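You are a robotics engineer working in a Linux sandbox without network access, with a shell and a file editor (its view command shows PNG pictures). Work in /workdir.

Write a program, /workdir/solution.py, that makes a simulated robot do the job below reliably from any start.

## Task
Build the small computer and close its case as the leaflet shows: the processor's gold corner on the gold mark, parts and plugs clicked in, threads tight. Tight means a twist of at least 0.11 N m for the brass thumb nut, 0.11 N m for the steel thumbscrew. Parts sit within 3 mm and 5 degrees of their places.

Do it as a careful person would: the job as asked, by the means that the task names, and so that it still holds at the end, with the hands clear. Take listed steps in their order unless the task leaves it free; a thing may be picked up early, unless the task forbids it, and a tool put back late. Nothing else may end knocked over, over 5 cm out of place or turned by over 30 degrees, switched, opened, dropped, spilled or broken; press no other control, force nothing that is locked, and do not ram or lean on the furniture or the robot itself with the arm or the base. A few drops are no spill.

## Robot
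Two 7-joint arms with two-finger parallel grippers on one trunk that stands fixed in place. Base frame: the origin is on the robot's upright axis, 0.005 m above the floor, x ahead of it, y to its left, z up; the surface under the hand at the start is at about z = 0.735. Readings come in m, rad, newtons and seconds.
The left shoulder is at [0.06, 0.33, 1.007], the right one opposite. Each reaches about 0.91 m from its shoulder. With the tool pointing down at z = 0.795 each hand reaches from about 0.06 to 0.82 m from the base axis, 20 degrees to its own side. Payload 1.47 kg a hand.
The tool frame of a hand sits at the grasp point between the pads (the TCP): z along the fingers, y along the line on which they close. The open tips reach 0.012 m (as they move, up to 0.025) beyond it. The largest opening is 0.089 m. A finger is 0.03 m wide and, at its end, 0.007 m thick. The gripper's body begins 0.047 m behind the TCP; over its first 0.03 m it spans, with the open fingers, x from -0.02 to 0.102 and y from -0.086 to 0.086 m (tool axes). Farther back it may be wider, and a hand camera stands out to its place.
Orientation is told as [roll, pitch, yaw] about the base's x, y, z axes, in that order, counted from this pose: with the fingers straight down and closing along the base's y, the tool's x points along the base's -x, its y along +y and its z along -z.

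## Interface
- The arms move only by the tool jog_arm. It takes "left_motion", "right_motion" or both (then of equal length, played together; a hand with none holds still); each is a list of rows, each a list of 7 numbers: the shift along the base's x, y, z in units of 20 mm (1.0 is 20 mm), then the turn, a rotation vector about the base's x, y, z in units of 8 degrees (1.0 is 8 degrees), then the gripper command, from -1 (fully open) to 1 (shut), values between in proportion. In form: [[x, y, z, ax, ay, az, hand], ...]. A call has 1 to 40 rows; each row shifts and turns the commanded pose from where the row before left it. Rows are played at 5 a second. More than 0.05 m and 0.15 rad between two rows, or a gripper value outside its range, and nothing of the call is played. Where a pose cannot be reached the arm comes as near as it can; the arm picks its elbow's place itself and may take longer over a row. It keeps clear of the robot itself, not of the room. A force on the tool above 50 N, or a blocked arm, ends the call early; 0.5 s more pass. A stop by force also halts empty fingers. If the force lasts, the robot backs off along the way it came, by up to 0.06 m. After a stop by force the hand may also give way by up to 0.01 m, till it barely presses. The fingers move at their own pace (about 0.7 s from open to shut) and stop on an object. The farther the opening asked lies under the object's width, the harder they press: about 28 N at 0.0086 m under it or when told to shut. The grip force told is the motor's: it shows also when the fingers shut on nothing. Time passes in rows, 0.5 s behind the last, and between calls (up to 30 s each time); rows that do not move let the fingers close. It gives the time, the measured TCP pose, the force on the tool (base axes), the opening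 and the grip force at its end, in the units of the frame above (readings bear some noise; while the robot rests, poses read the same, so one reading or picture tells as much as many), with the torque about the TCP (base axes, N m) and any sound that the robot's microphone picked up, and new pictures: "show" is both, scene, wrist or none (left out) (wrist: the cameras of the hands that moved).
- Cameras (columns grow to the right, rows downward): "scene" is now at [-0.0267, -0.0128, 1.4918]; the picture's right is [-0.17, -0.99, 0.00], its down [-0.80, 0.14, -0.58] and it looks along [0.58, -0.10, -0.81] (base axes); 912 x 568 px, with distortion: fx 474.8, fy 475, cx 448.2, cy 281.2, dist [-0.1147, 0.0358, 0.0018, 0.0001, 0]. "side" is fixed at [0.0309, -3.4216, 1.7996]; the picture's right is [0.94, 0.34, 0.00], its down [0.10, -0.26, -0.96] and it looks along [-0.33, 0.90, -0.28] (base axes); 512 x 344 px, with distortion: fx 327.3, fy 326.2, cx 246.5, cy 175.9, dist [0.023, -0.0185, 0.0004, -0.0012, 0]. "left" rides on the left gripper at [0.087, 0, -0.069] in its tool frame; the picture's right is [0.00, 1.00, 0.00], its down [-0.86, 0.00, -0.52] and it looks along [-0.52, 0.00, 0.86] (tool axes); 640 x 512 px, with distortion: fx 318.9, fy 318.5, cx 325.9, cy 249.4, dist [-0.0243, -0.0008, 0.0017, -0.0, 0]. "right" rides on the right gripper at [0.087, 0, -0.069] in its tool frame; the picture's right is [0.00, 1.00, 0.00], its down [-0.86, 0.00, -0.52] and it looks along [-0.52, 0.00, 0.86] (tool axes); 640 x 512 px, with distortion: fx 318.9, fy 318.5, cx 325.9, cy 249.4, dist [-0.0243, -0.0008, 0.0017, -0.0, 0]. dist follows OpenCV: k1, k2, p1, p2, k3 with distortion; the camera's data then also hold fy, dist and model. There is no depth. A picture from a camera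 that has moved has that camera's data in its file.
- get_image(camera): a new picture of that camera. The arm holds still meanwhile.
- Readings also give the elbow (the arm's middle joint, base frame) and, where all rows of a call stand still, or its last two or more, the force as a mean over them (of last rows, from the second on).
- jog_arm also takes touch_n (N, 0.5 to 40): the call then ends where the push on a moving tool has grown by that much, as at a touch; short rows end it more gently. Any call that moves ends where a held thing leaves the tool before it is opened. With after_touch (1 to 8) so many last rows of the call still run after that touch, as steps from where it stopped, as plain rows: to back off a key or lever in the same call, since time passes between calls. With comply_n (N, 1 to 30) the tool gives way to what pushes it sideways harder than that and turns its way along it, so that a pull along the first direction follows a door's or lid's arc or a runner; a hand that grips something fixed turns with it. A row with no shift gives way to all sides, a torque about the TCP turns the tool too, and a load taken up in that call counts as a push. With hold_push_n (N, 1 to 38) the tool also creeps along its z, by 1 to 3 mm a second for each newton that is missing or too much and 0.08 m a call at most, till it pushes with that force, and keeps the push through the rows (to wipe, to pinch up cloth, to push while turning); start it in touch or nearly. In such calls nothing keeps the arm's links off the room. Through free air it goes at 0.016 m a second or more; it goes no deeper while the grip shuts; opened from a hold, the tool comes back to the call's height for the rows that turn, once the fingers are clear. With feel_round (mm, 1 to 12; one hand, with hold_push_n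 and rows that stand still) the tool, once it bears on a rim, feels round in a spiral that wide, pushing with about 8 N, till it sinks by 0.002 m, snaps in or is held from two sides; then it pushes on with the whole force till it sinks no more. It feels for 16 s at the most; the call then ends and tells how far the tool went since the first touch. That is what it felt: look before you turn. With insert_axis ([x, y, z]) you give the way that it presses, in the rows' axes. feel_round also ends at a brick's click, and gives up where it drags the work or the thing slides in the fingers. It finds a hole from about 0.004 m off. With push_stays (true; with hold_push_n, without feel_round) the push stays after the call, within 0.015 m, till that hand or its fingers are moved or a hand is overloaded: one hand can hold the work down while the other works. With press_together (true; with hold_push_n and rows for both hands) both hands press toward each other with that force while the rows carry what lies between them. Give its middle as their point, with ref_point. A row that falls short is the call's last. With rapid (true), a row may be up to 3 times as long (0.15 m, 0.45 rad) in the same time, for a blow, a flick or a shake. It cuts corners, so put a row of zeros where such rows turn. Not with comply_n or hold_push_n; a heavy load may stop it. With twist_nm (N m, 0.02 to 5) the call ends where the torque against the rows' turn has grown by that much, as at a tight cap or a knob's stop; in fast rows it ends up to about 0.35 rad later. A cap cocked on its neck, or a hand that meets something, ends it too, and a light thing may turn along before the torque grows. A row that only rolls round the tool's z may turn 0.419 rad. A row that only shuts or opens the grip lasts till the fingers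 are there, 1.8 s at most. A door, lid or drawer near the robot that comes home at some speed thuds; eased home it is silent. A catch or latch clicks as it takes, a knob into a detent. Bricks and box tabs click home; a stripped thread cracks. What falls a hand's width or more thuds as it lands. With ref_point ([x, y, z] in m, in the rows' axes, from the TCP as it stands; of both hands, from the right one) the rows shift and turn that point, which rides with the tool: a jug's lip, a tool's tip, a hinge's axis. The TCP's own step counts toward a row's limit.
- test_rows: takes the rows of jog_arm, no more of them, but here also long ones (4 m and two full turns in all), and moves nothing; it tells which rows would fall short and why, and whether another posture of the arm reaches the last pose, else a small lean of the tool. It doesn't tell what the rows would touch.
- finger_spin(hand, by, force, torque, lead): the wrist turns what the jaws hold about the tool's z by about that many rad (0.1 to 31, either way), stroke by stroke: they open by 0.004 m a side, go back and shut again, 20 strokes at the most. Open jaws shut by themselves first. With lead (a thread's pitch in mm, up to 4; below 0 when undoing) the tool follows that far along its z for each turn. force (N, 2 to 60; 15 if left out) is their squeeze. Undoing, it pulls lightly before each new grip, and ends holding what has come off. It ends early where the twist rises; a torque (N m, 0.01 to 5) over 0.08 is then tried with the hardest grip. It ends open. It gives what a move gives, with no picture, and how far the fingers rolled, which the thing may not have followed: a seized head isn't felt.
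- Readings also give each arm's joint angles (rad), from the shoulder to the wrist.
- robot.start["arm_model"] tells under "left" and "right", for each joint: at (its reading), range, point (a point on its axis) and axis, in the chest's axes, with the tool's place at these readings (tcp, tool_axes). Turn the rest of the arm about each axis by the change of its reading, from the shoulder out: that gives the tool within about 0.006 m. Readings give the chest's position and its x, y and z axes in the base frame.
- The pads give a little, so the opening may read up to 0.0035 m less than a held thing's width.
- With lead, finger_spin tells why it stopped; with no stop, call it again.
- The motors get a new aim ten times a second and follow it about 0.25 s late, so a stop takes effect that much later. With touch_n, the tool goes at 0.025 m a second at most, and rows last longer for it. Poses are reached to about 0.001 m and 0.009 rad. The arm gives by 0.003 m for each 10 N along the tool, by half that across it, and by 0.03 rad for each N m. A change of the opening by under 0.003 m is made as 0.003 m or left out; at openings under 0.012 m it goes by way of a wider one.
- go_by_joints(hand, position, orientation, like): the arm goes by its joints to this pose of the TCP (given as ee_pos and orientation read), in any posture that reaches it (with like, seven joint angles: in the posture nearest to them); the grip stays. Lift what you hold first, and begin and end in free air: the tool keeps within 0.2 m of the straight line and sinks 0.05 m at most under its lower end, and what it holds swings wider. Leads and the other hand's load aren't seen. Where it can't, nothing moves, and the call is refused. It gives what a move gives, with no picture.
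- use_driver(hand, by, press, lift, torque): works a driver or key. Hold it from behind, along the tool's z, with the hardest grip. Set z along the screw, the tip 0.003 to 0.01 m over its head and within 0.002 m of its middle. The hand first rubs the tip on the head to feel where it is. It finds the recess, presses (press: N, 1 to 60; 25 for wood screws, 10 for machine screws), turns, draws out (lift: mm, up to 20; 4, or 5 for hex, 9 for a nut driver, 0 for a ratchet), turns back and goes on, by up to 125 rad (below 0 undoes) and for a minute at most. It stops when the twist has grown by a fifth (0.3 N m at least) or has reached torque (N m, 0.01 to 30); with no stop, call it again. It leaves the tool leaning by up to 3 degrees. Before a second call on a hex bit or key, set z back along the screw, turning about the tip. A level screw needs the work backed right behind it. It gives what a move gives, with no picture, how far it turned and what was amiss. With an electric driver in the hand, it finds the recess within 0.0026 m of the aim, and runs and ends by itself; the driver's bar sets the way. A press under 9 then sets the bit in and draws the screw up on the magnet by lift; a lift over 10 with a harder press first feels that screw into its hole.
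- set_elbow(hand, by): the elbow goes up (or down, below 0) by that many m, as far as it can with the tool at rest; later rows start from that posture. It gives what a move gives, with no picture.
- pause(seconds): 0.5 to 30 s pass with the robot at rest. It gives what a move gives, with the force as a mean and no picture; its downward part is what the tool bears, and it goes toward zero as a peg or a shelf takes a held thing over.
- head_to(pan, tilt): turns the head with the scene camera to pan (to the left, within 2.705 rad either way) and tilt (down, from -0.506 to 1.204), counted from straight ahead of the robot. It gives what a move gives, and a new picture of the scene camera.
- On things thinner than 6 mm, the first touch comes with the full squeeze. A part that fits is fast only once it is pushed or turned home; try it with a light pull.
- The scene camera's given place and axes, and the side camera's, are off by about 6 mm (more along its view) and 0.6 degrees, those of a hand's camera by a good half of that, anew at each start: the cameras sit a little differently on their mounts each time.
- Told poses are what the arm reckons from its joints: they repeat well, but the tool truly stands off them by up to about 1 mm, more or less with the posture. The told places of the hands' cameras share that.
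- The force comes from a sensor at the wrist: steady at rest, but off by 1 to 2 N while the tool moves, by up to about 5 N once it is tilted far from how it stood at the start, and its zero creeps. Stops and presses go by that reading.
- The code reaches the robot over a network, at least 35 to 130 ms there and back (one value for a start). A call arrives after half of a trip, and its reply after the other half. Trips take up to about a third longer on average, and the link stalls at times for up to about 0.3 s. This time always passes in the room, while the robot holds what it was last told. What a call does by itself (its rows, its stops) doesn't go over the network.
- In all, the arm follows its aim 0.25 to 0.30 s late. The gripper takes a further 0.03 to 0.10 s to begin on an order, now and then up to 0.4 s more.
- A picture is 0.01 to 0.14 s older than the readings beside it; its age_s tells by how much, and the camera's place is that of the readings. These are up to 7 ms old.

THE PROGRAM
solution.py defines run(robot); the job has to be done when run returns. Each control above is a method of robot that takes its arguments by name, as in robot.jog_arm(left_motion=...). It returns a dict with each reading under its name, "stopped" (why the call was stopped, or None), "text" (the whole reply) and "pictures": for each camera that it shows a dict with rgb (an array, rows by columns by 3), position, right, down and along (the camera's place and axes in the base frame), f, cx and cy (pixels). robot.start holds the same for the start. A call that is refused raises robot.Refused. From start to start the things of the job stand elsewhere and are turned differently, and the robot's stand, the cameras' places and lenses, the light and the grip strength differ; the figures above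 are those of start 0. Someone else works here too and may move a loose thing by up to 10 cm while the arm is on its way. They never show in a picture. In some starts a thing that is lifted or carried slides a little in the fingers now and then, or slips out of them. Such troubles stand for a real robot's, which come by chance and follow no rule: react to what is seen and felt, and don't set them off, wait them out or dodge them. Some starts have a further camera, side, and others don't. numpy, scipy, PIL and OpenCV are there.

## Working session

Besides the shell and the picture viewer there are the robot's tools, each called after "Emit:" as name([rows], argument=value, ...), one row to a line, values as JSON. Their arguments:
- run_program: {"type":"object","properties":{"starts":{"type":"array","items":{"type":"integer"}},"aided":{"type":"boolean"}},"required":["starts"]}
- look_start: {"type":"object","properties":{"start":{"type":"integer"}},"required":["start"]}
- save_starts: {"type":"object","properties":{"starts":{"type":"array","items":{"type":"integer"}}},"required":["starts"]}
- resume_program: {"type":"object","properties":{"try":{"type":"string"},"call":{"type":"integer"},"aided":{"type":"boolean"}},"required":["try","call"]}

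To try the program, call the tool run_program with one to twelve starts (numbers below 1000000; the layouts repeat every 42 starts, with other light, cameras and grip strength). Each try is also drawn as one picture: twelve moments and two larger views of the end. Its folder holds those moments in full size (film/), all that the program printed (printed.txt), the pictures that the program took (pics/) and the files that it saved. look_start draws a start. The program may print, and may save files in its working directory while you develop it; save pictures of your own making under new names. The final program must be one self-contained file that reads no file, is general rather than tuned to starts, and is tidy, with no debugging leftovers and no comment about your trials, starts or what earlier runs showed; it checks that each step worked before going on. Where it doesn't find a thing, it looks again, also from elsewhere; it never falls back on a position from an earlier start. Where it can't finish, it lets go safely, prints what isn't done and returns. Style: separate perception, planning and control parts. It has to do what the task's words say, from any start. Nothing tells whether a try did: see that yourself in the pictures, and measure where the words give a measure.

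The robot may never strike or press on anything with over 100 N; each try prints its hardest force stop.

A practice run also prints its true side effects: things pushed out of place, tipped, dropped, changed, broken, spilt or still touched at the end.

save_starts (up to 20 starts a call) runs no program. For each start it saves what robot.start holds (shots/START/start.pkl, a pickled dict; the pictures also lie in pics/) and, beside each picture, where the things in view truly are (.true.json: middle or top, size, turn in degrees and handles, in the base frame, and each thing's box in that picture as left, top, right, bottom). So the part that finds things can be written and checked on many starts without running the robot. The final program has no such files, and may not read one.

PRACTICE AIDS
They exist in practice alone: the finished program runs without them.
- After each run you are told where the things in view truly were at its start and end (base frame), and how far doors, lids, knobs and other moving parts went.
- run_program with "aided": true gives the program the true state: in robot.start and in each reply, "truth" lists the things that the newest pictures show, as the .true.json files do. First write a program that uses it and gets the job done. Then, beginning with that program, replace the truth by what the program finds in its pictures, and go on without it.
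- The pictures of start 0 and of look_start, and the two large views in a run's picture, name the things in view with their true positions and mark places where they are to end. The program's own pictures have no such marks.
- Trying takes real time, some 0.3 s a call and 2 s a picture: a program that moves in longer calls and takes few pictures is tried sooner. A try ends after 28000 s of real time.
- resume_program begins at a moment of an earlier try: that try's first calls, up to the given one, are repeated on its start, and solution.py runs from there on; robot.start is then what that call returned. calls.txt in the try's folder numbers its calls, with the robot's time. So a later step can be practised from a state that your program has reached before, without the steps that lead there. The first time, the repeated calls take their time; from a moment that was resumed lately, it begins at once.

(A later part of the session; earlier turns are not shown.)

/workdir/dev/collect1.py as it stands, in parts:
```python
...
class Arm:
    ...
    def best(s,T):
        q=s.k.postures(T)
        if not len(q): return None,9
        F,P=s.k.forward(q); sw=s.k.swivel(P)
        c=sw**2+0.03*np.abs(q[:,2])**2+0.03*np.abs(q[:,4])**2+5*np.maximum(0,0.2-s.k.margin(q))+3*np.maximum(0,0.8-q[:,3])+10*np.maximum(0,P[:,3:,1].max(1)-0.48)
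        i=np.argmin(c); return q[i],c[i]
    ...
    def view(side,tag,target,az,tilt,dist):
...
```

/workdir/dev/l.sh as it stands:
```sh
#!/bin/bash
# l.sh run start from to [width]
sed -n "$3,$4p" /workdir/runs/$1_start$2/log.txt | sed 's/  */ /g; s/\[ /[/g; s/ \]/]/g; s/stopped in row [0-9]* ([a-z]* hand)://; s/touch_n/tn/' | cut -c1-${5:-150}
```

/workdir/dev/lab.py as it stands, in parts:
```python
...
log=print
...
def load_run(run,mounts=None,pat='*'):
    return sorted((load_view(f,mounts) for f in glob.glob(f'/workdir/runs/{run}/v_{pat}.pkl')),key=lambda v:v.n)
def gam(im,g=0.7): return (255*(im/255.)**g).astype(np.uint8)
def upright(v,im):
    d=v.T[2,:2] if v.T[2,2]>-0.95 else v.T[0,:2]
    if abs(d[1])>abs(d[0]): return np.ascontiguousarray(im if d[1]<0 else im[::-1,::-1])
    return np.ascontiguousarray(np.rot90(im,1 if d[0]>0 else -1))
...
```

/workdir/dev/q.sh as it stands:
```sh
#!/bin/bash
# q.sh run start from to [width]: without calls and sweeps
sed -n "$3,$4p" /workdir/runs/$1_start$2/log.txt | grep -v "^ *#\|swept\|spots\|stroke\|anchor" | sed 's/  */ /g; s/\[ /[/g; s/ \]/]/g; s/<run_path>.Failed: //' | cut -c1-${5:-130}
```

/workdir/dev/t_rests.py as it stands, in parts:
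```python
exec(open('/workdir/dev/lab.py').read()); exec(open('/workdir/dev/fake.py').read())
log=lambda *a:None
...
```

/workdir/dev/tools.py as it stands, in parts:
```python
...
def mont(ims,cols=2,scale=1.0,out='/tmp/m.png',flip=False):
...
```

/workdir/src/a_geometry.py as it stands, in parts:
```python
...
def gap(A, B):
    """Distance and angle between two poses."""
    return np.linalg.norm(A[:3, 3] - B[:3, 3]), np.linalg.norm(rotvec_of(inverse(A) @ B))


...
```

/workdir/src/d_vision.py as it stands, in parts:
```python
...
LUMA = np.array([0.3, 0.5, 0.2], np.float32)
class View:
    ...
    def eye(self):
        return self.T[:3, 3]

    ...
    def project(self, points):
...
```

View /tmp/m.png

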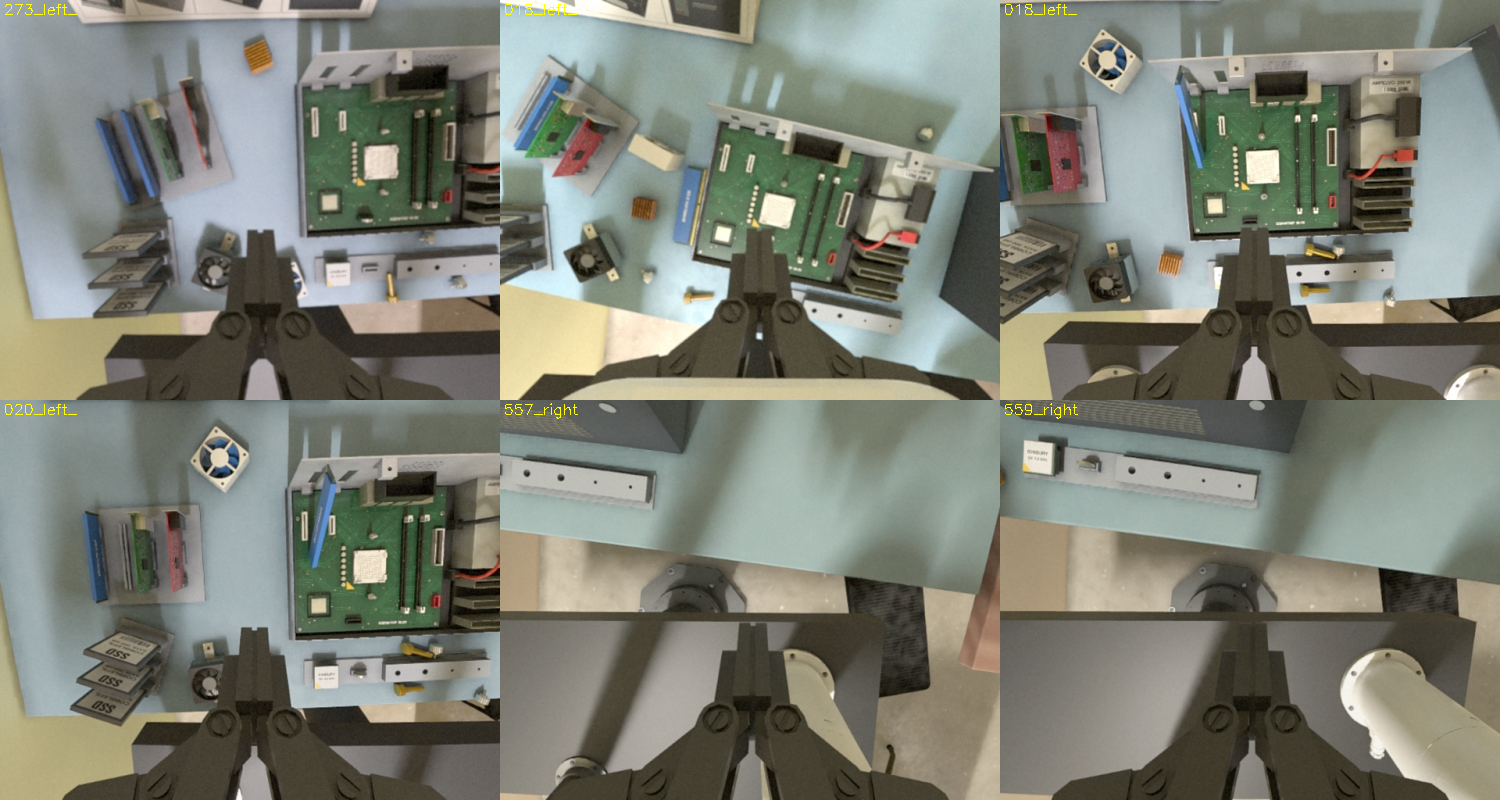

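```bash
cd /workdir && dev/l.sh 020 22 23 72 210 | grep -v '#' | cut -c1-200 | head -32; dev/q.sh 020 20 398 447 150 | grep -v "holder" | head -8;  dev/q.sh 020 23 23 173 150 | grep -v "holder" | awk '{ if ($5+0>0 || 1) print }' | grep "(0\.[2-9]" | head; grep DROP runs/020_start31/log.txt runs/020_start21/log.txt | sed 's/  */ /g'
```

```text
FAILED <run_path>.Failed: it slipped out of the fingers
 swept [([673, 301], 0.15)]
search card holder (0.25 s0.31 c0.49 n746 [673. 301. 754.])
 swept [([673, 301], 0.14), ([700, 338], 0.07), ([546, 331], 0.07), ([543, 428], 0.06)]
search card holder (0.27 s0.34 c0.49 n741 [673. 299. 754.])
 at home right memory module s0.18 c0.05 n175 [0.01 4.18 0.06 -0.82 -0.23 0.23]
 spots [([595, 98], 0.31), ([629, -385], 0.23), ([508, 259], 0.22), ([690, -288], 0.2), ([646, -266], 0.2), ([663, 141], 0.2)]
 swept [([592, 92], 0.14), ([643, -266], 0.08), ([623, -405], 0.08), ([649, 130], 0.08)]
search right memory module (0.13 s0.24 c0.25 n112 [594. 92. 745.])
 swept [([592, 92], 0.14), ([643, -266], 0.08), ([623, -405], 0.08), ([649, 130], 0.08)]
search right memory module (0.14 s0.24 c0.26 n112 [594. 92. 745.])
 swept [([516, 72], 0.19), ([567, 61], 0.18), ([582, 58], 0.16), ([610, 49], 0.15)]
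search right memory module (0.16 s0.33 c0.19 n164 [584. 61. 763.]) (0.15 s0.31 c0.18 n205 [519. 77. 768.]) (0.14 s0.28 c0.19 n171 [569. 64. 762.])
 swept [([516, 72], 0.19), ([567, 61], 0.18), ([582, 58], 0.16), ([610, 49], 0.15)]
search right memory module (0.16 s0.33 c0.19 n164 [583. 61. 763.]) (0.15 s0.31 c0.18 n205 [519. 77. 768.]) (0.14 s0.28 c0.19 n171 [569. 64. 763.])
 swept [([673, 299], 0.16)]
search card holder (0.26 s0.33 c0.49 n1326 [673. 299. 754.])
 swept [([673, 299], 0.16), ([700, 339], 0.06), ([722, 320], 0.05), ([627, 235], 0.05)]
search card holder (0.26 s0.33 c0.49 n1326 [673. 299. 754.])
 at home right memory module s0.28 c0.08 n310 [0. 5. -0.68 -1.05 0.16 0.39]
 spots [([596, 101], 0.33), ([443, 298], 0.3), ([691, 31], 0.28), ([498, 117], 0.27), ([631, -266], 0.27), ([484, 233], 0.25)]
 swept [([518, 117], 0.17), ([590, 81], 0.14), ([631, -257], 0.12), ([443, 286], 0.11)]
search right memory module (0.23 s0.33 c0.38 n430 [517. 117. 745.]) (0.12 s0.17 c0.42 n199 [590. 81. 745.]) (0.02 s0.04 c0.21 n316 [629. -257. 744.])
 swept [([518, 117], 0.17), ([590, 81], 0.14), ([631, -257], 0.12), ([443, 286], 0.11)]
search right memory module (0.22 s0.33 c0.38 n430 [518. 117. 745.]) (0.12 s0.17 c0.40 n199 [590. 81. 745.]) (0.02 s0.04 c0.20 n316 [629. -257. 744.])
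 swept [([567, 61], 0.18), ([636, -24], 0.18), ([582, 58], 0.16), ([610, 49], 0.15)]
search right memory module (0.14 s0.30 c0.18 n303 [569. 66. 760.]) (0.11 s0.23 c0.18 n350 [583. 62. 760.]) (0.07 s0.16 c0.18 n194 [637. -25. 762.])
 swept [([567, 61], 0.18), ([636, -24], 0.18), ([582, 58], 0.16), ([610, 49], 0.15)]
search right memory module (0.15 s0.30 c0.18 n303 [569. 66. 760.]) (0.11 s0.23 c0.18 n350 [583. 62. 760.]) (0.08 s0.16 c0.19 n194 [637. -25. 762.])
 swept [([506, 102], 0.25), ([523, 131], 0.21), ([517, 102], 0.2), ([537, 105], 0.2)]
search right memory module (0.22 s0.36 c0.32 n428 [527. 103. 790.]) (0.17 s0.28 c0.33 n490 [539. 109. 781.]) (0.13 s0.21 c0.33 n524 [530. 112. 782.])
 swept [([506, 102], 0.25), ([523, 131], 0.21), ([517, 102], 0.2), ([537, 105], 0.2)]
FAILED it slipped out of the fingers
 at home sound card s0.26 c0.42 n289 [1.98 -0.93 1.93 0.89 1.94 -2.89]
search sound card (0.19 s0.46 c0.11 n170 [666. 105. 744.]) (0.16 s0.28 c0.26 n95 [246. 149. 744.]) (0.02 s0.08 c0.07 n56 [261. 316. 745.])
search sound card (0.18 s0.41 c0.13 n165 [675. 106. 744.]) (0.03 s0.08 c0.08 n91 [277. 306. 745.]) (0.01 s0.03 c0.20 n137 [263. -61. 744.])
search sound card (0.14 s0.29 c0.19 n202 [451. 375. 747.]) (0.10 s0.21 c0.16 n178 [532. 379. 755.]) (0.09 s0.19 c0.15 n184 [504. 366. 749.])
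search sound card (0.15 s0.23 c0.38 n267 [465. 379. 744.]) (0.05 s0.10 c0.25 n238 [506. 372. 752.]) (0.05 s0.11 c0.21 n220 [533. 381. 750.])
search sound card (0.40 s0.38 c0.73 n184 [562. 280. 794.]) (0.37 s0.47 c0.50 n232 [546. 282. 783.]) (0.21 s0.36 c0.29 n253 [541. 289. 768.])
search sound card (0.30 s0.44 c0.37 n170 [658. 122. 782.]) (0.24 s0.44 c0.25 n193 [654. 105. 758.]) (0.16 s0.33 c0.20 n261 [662. 125. 779.])
search left memory module (0.22 s0.42 c0.23 n227 [400. 412. 741.]) (0.19 s0.37 c0.20 n142 [655. 178. 741.])
search left memory module (0.22 s0.42 c0.23 n227 [400. 412. 741.]) (0.19 s0.37 c0.20 n142 [655. 178. 741.])
search left memory module (0.40 s0.88 c0.16 n90 [425. 175. 745.]) (0.22 s0.46 c0.18 n89 [570. 182. 744.]) (0.17 s0.35 c0.18 n123 [549. 57. 756.])
search left memory module (0.40 s0.88 c0.16 n90 [425. 175. 745.]) (0.21 s0.46 c0.15 n89 [570. 182. 744.]) (0.17 s0.35 c0.19 n123 [549. 57. 756.])
search left memory module (0.32 s0.61 c0.22 n110 [443. 182. 749.]) (0.25 s0.84 c0.00 n126 [424. 176. 737.]) (0.22 s0.46 c0.18 n218 [434. 170. 761.])
search left memory module (0.31 s0.59 c0.22 n110 [444. 182. 749.]) (0.25 s0.84 c0.00 n126 [424. 176. 737.]) (0.22 s0.44 c0.21 n252 [434. 168. 768.])
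search left memory module (0.27 s0.54 c0.20 n103 [503. 423. 756.]) (0.23 s0.49 c0.17 n100 [483. 421. 758.]) (0.23 s0.44 c0.22 n92 [504. 428. 761.])
search left memory module (0.24 s0.52 c0.17 n297 [424. 176. 747.]) (0.19 s0.32 c0.28 n206 [547. 62. 764.]) (0.15 s0.28 c0.24 n262 [497. 171. 762.])
search left memory module (0.29 s0.61 c0.18 n381 [432. 171. 757.]) (0.24 s0.46 c0.22 n361 [433. 174. 755.]) (0.20 s0.41 c0.19 n197 [431. 175. 748.])
search left memory module (0.30 s0.43 c0.40 n458 [514. 162. 800.]) (0.20 s0.36 c0.26 n257 [494. 148. 749.]) (0.19 s0.33 c0.28 n538 [476. 164. 803.])
runs/020_start31/log.txt:DROP network card [638.7 339.1 889.4 180. 0. -5.9]
runs/020_start31/log.txt:DROP rear disk [ 424.2 445.8 970.5 -179.9 0.1 77.5]
runs/020_start31/log.txt:DROP left thumbscrew [ 307.3 -211.7 869. -179.8 0.1 163. ]
runs/020_start21/log.txt:DROP clock cell [ 450.7 46.4 913.1 -179.9 -0.1 24.8]
runs/020_start21/log.txt:DROP heat sink [ 704.9 214.3 908. 179.9 -13.9 -127.3]
runs/020_start21/log.txt:DROP network card [ 577.7 389. 900.8 -179.9 0.2 21.9]
runs/020_start21/log.txt:DROP case fan [ 361.5 189.4 819.3 -168.1 11.5 -3. ]
```

```bash
cd /workdir && sed -n 1,215p src/d_vision.py | grep -v '^$' | awk '/^class Edges/{skip=1} /^def peaks|^@dataclass|^def freedom/{skip=0} !skip'
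```

```text
# ======================================================================================
# Perception: pictures, and fitting shapes to the edges in them
# ======================================================================================
LUMA = np.array([0.3, 0.5, 0.2], np.float32)
class View:
    """A picture of a hand's camera. `mount` is that camera's calibrated error, shared by its views."""
    def __init__(self, picture, mount, blinds):
        self.rgb = np.ascontiguousarray(picture["rgb"], np.uint8)
        axes = np.array([picture["right"], picture["down"], picture["along"]]).T
        self.told = pose(Rotation.from_matrix(axes).as_matrix(), picture["position"])
        self.K = np.array([[picture["f"], 0, picture["cx"]], [0, picture.get("fy", picture["f"]), picture["cy"]], [0, 0, 1]])
        self.dist = np.array(picture.get("dist", np.zeros(5)), float)
        self.mount, self.blinds = mount, blinds
        self.touch = None  # where the finger tips were, if they touched the board meanwhile
    @classmethod
    def imagined(cls, T):
        """A blank view from a camera pose, for telling what would be in sight."""
        blank = dict(zip(("right", "down", "along", "position"), T[:3].T), rgb=np.zeros((512, 640, 3), np.uint8), f=320, cx=320, cy=256)
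        return cls(blank, np.eye(4), FLOOR[:0])
    @property
    def T(self):
        return self.told @ self.mount
    @property
    def eye(self):
        return self.T[:3, 3]
    def correct(self, change):
        self.told, self.blinds = change @ self.told, self.blinds.at(change)
    def project(self, points):
        local = apply(inverse(self.T), points)
        x, y = np.moveaxis(np.clip(local[..., :2] / np.maximum(local[..., 2:], 1e-4), -1.6, 1.6), -1, 0)
        k1, k2, p1, p2 = self.dist[:4]
        r2 = x * x + y * y
        bulge = 1 + k1 * r2 + k2 * r2 * r2
        return np.stack([self.K[0, 0] * (x * bulge + 2 * p1 * x * y + p2 * (r2 + 2 * x * x)) + self.K[0, 2],
                         self.K[1, 1] * (y * bulge + p1 * (r2 + 2 * y * y) + 2 * p2 * x * y) + self.K[1, 2]], -1)
    def shows(self, pixels, border=3):
        return np.all((pixels >= border) & (pixels < np.array(self.rgb.shape[1::-1]) - 1 - border), -1)
    def sample(self, pixels):
        """Colours at a two-dimensional array of pixels."""
        low, high = np.maximum(pixels.min((0, 1)) - 3, 0).astype(int), (pixels.max((0, 1)) + 4).astype(int)
        smooth = cv2.GaussianBlur(self.rgb[low[1]:high[1], low[0]:high[0]].astype(np.float32), (0, 0), 0.6)
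        return cv2.remap(smooth, (pixels - low).astype(np.float32), None, cv2.INTER_LINEAR, borderMode=cv2.BORDER_REPLICATE)
def freedom(T, shifts, turns, frame=None):
    """How far a pose may be off (mm along, degrees about a frame's axes), as twists in its own frame."""
    local = inverse(T) @ (shift(*T[:3, 3]) if frame is None else frame)
    axes, origin = local[:3, :3].T, local[:3, 3]
    twists = np.block([[axes, np.zeros((3, 3))], [np.cross(origin, axes), axes]])
    sizes = np.r_[np.broadcast_to(shifts, 3) * MM, np.broadcast_to(turns, 3) * DEG]
    return (twists * sizes[:, None])[sizes > 0]
def peaks(response):
    """Offsets (pixels) and strengths (0 to 1) of the local maxima in rows of edge responses."""
    before, here, after = response[:, :-2], response[:, 1:-1], response[:, 2:]
    is_peak = (here > before) & (here >= after)
    nudge = np.clip((after - before) / (2 * np.maximum(2 * here - before - after, 1e-6)), -0.5, 0.5)
    offsets = (np.arange(here.shape[1]) - here.shape[1] // 2 + nudge) * Edges.STEP
    return offsets, is_peak * here ** 2 / (here ** 2 + 0.05 ** 2)
@dataclass
class Fit:
    """A fitted pose; support is the share of the expected edges that the pictures show in place."""
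    T: np.ndarray
    support: float = 0.0
    count: int = 0
    covariance: np.ndarray = None
    colour: float = 0.0
    doubts: int = 0
    @property
    def merit(self):
        return self.support * (0.3 + self.colour) * min(1, self.count / 80) * 0.85 ** self.doubts
def search_edges(edges, T, free, tries):
    """The offsets (in units of the freedom, up to two) at which the edges best meet the pictures."""
    J = np.concatenate([e.jacobian(T) for e in edges]) @ free.T
    weight = np.concatenate([e.weight for e in edges])
    sway = np.sqrt(np.mean(J ** 2, 0))
    reach = float(np.clip(2.2 * np.linalg.norm(J, axis=1).max(), 4, 45))
    response = np.concatenate([e.response(reach) for e in edges])
    thin = slice(None, None, 1 + len(J) // 400)
    J, weight, response = J[thin].astype(np.float32), weight[thin].astype(np.float32), response[thin]
    response = response / (response + 0.08)
    response -= 0.6 * ndimage.uniform_filter1d(response, 17, axis=1)
    rows, random = np.arange(len(J)) * response.shape[1], np.random.default_rng(0)
    offsets = np.vstack([np.zeros(len(free)), random.uniform(-2, 2, (2500, len(free)))])
    mesh = (np.prod(np.maximum(4 * sway, 1)) / len(offsets)) ** (1 / max(1, np.sum(4 * sway > 1)))
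    for blur in (max(mesh, 1), max(mesh / 2, 0.7), max(mesh / 4, 0.4)):
        table = ndimage.maximum_filter1d(response, 1 + 2 * int(blur), axis=1).ravel()
        cells = np.clip(offsets.astype(np.float32) @ J.T / Edges.STEP + response.shape[1] / 2, 0, response.shape[1] - 1)
        ranked, best = offsets[np.argsort(-(table[cells.astype(np.int32) + rows] @ weight))[:200]], []
        while len(ranked) and len(best) < 6:
            best.append(ranked[0])
            ranked = ranked[np.linalg.norm((ranked - ranked[0]) * sway, axis=1) > max(1.2, blur)]
        scatter = random.normal(size=(150 * len(best), len(free))) * np.minimum(0.7 * blur / (sway + 1e-6), 0.7)
        offsets = np.vstack([best, np.clip(np.repeat(best, 150, 0) + scatter, -2.3, 2.3)])
    return best[:tries]
def settle_edges(edges, T, free, offset, reach):
    """Robust least squares from an offset: the step to take, the support and the step's covariance."""
    J = np.concatenate([e.jacobian(T) for e in edges]) @ free.T
    weight = np.concatenate([e.weight for e in edges])
    places, strength = peaks(np.concatenate([e.response(reach) for e in edges]))
    step, rows = np.zeros(len(free)), np.arange(len(J))
    for width in np.geomspace(reach / 2.5, 0.6, 6):
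        pull = strength / (1 + ((places - (J @ step)[:, None]) / width) ** 2) ** 2
        nearest = pull.argmax(1)
        weighted = J.T * (pull[rows, nearest] * weight) * 2
        information = weighted @ J + np.eye(len(free))
        step = np.linalg.solve(information, weighted @ places[rows, nearest] - offset)
    met = strength * np.exp(-((places - (J @ step)[:, None]) / 0.9) ** 4)
    return step, met.max(1) @ weight / weight.sum(), np.linalg.inv(information)
def fit_shape(shape, guess, free, views, scenery, spacing=4.0, tries=1):
    """The pose near a guess, within the given freedom, at which the shape's edges meet the pictures."""
    def edges_at(offset):
        T = twisted(guess, offset @ free)
        edges = [Edges(view, shape.at(T), scenery, spacing) for view in views]
        return T, edges, sum(len(e.points) for e in edges)
    best = Fit(guess)
    T, edges, count = edges_at(np.zeros(len(free)))
    if count < 10:
        return best
    for offset in search_edges(edges, T, free, tries) if tries else [np.zeros(len(free))]:
        for reach in (5, 3):
            T, edges, count = edges_at(offset)
            if count < 10:
                break
            step, support, covariance = settle_edges(edges, T, free, offset, reach)
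            offset = offset + step
        else:
            if support > best.support:
                best = Fit(twisted(guess, offset @ free), support, count, free.T @ covariance @ free)
    return best
```

```bash
cd /workdir && df -h . | tail -1; du -sh runs; cat > /tmp/a.py <<'E'
exec(open('/workdir/dev/lab.py').read())
def change(view,earlier,level):
    points=np.array([(x,y,level) for x in (-.15,0,.15) for y in (-.2,0,.2)])+view.eye*(1,1,0)
    H=cv2.findHomography(earlier.project(points),view.project(points))[0]
    old=cv2.warpPerspective(earlier.rgb,H,view.rgb.shape[1::-1],borderMode=cv2.BORDER_REPLICATE)
    new,old=(np.log(cv2.GaussianBlur(rgb.astype(np.float32),(0,0),0.8)+15) for rgb in (view.rgb,old))
    m=np.median(new-old,(0,1)); old+=m
    apart=new-np.clip(new,cv2.erode(old,None),cv2.dilate(old,None))
    shade=apart@LUMA; tint=np.linalg.norm(apart-shade[...,None],axis=2)
    print(m,np.percentile(abs(shade),[50,90,99]),np.percentile(tint,[50,90,99]),gap(view.T,earlier.T))
    return 1-np.exp(-(tint/0.06)**2-(shade/0.2)**2)
ims=[]
for run in ('020_start22','020_start26','020_start31','020_start29'):
    V=load_run(run); best=None
    for i,a in enumerate(V):
        for b in V[i+1:]:
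            g=gap(a.T,b.T)
            if a.side==b.side and g[0]<0.004 and g[1]<0.02 and a.eye[2]>1.0 and (best is None or b.n-a.n>best[0]): best=(b.n-a.n,a,b)
    if best:
        _,a,b=best; c=change(b,a,0.75); ims+=[upright(b,cv2.resize(x,None,fx=.6,fy=.6,interpolation=cv2.INTER_AREA)) for x in (gam(b.rgb[:,:,::-1]),np.dstack([(c*255).astype(np.uint8)]*3))]
mont(ims,4,1)
E
python3 /tmp/a.py
```

```text
/dev/vda        252G  9.5G   72G  12% /
7.6G	runs
[0.02 0.02 0.02] [0.   0.07 0.5 ] [0.   0.03 0.24] (0.0005099019513592223, 0.0023617165719968004)
[0.06 0.06 0.06] [0.   0.66 1.51] [0.   0.15 0.93] (0.00036055512754638234, 0.004197623799033165)
[-0.07 -0.08 -0.07] [0.   0.05 0.76] [0.   0.02 0.14] (0.000787400787401172, 0.0061885900050925695)
[0.03 0.03 0.03] [0.   0.01 0.05] [0.   0.01 0.03] (0.0016401219466856915, 0.0031561709456331003)
```

View /tmp/m.png

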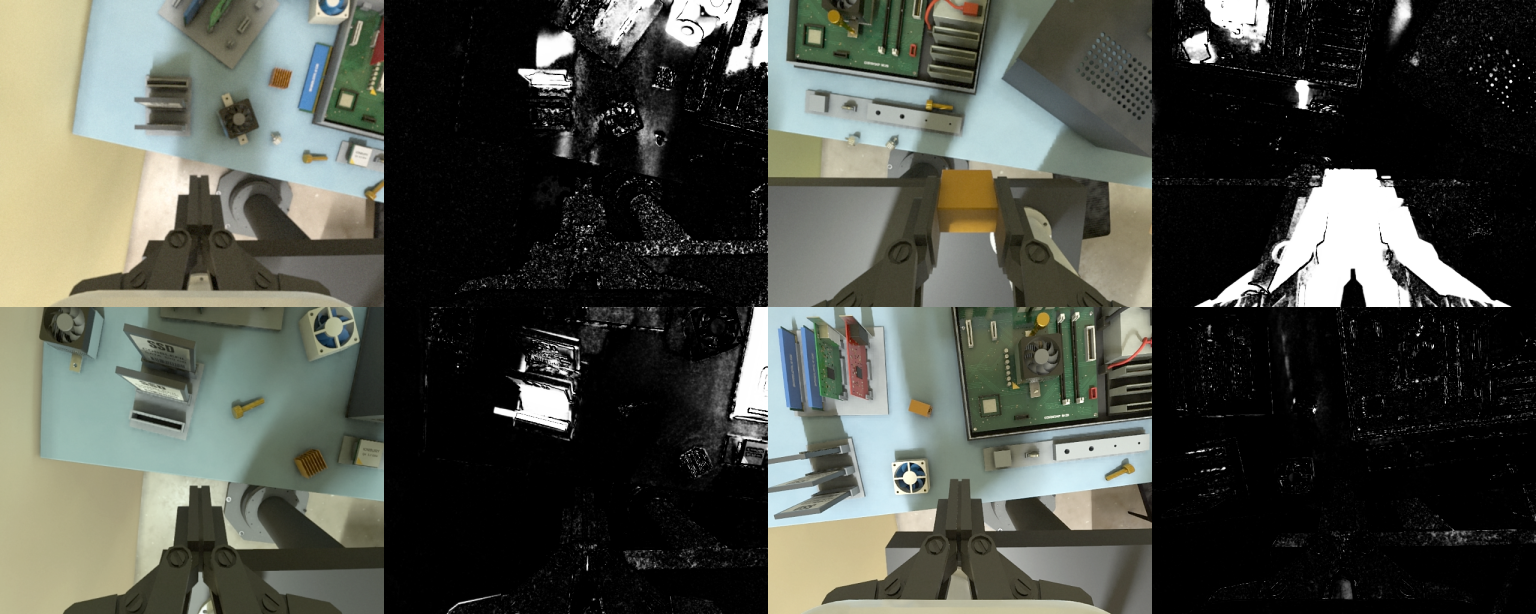

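```bash
cd /workdir && sed -n 1,20p src/a_geometry.py; grep -n "def \|^class " src/b_solids.py src/a_geometry.py | cut -d: -f3- | tr '\n' ';'; sed -n '/def cast/,/return/p' src/b_solids.py; sed -n '/def distance/,/return/p' src/b_solids.py; grep -n "fall" src/*.py | cut -c1-160
```

```text
import collections
import functools
import itertools
from dataclasses import dataclass

import cv2
import numpy as np
from scipy import ndimage
from scipy.optimize import least_squares
from scipy.sparse.csgraph import dijkstra
from scipy.spatial.distance import cdist
from scipy.spatial.transform import Rotation

MM = 1e-3
DEG = np.pi / 180
X, Y, Z = np.eye(3)


# ======================================================================================
# Geometry: poses are 4 x 4 matrices, lengths are in metres
class Solid:;def span(middle, size):;def box(x, y, z, colour, **flags):;def rod(x, y, z, diameter, colour, **flags):;def well(x, y, z, wall, colour, **flags):;def moved(T, solids):;class Shape:;    def __init__(self, T, half, colour, is_round, sharp, hard):;    def of(cls, *groups):;    def join(cls, shapes):;    def __len__(self):;    def __getitem__(self, which):;    def at(self, T):;    def corners(self):;    def bounds(self):;    def distance(self, points):;    def cast(self, origin, rays):;    def outline(self, eye, spacing):;    def clearance(self, other, enough=0.03):;        def extent(R, half, is_round):;def unit(v):;def wrap(angle):;def pose(rotation=None, position=(0, 0, 0)):;def shift(x=0.0, y=0.0, z=0.0):;def shift_mm(x=0.0, y=0.0, z=0.0):;def turn(rotvec):;def inverse(T):;def rigid(T):;def apply(T, points):;def rotvec_of(T):;def step_between(A, B):;def stepped(T, step):;def yaw_of(T):;def flat_pose(x, y, z, yaw):;def halfway(A, B):;def gap(A, B):;def axis_rotations(axis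, angles):;def angle_about(axis, a, b):;def facing(along, toward, position=(0, 0, 0)):;def bearing(azimuth, tilt=90):;    def cast(self, origin, rays):
        """For each unit ray: the distance to the first solid, its index (-1: none) and the normal there."""
        toward = self.centre - origin
        beyond = np.sum(toward ** 2, 1) - self.radius ** 2
        ray, solid = np.nonzero(rays @ toward.T >= np.where(beyond > 0, np.sqrt(np.abs(beyond)), -np.inf))
        start, half, is_round = -np.einsum("nji,nj->ni", self.R, toward)[solid], self.half[solid], self.round[solid]
        way = np.einsum("nji,nj->ni", self.R[solid], rays[ray]) + 1e-12
        middle, extent = -start / way, half / np.abs(way)
        o, d = start[is_round, :2], way[is_round, :2]
        speed = np.sum(d * d, 1)
        nearest = -np.sum(o * d, 1) / speed
        chord = nearest ** 2 - (np.sum(o * o, 1) - half[is_round, 0] ** 2) / speed
        middle[is_round, :2] = nearest[:, None]
        extent[is_round, :2] = (np.sign(chord) * np.sqrt(np.abs(chord)))[:, None]
        enter = middle - extent
        near = enter.max(1)
        hits = np.flatnonzero((near < (middle + extent).min(1)) & (near > 0))
        hits = hits[np.argsort(-near[hits])]
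        first = np.full(len(rays), -1)
        first[ray[hits]] = hits
        found = first >= 0
        first = first[found]
        face = enter[first].argmax(1)
        local = -np.sign(way[first]) * np.eye(3)[face]
        curved = is_round[first] & (face < 2)
        local[curved] = unit((start[first] + way[first] * near[first, None]) * (1, 1, 0))[curved]
        distance, index, normal = np.full(len(rays), np.inf), np.full(len(rays), -1), np.zeros((len(rays), 3))
        distance[found], index[found] = near[first], solid[first]
        normal[found] = np.einsum("nij,nj->ni", self.R[solid[first]], local)
        return distance, index, normal
    def distance(self, points):
        """How far each point is from the nearest solid, taken as a box."""
        beyond = np.array([np.abs(points @ axis - np.sum(self.centre.T * axis, 0)) - half for axis, half in zip(self.R.T, self.half.T)])
        return (np.sqrt(np.sum(np.maximum(beyond, 0) ** 2, 0)) + np.minimum(beyond.max(0), 0)).min(-1)
src/c2_parts.py:65:    fall: np.ndarray = None      # where it was lost, if it may lie on other things there
src/f_scene.py:222:        """The places on other things onto which a part may have fallen."""
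src/f_scene.py:225:        for x, y in [] if part.fall is None else part.fall[:2] + steps[np.hypot(*steps.T) < 0.125]:
src/r_hand.py:83:            self.part.astray, self.part.fall, self.part = True, self.T[:3, 3], None
src/s_skills.py:180:        part.origin, part.home, part.fall = part.home, None, None
src/s_skills.py:233:        part.astray, part.fall, part.origin = True, part.T[:3, 3] if T is None else None, None
src/s_skills.py:468:            part.astray, part.fall = True, part.T[:3, 3]
```

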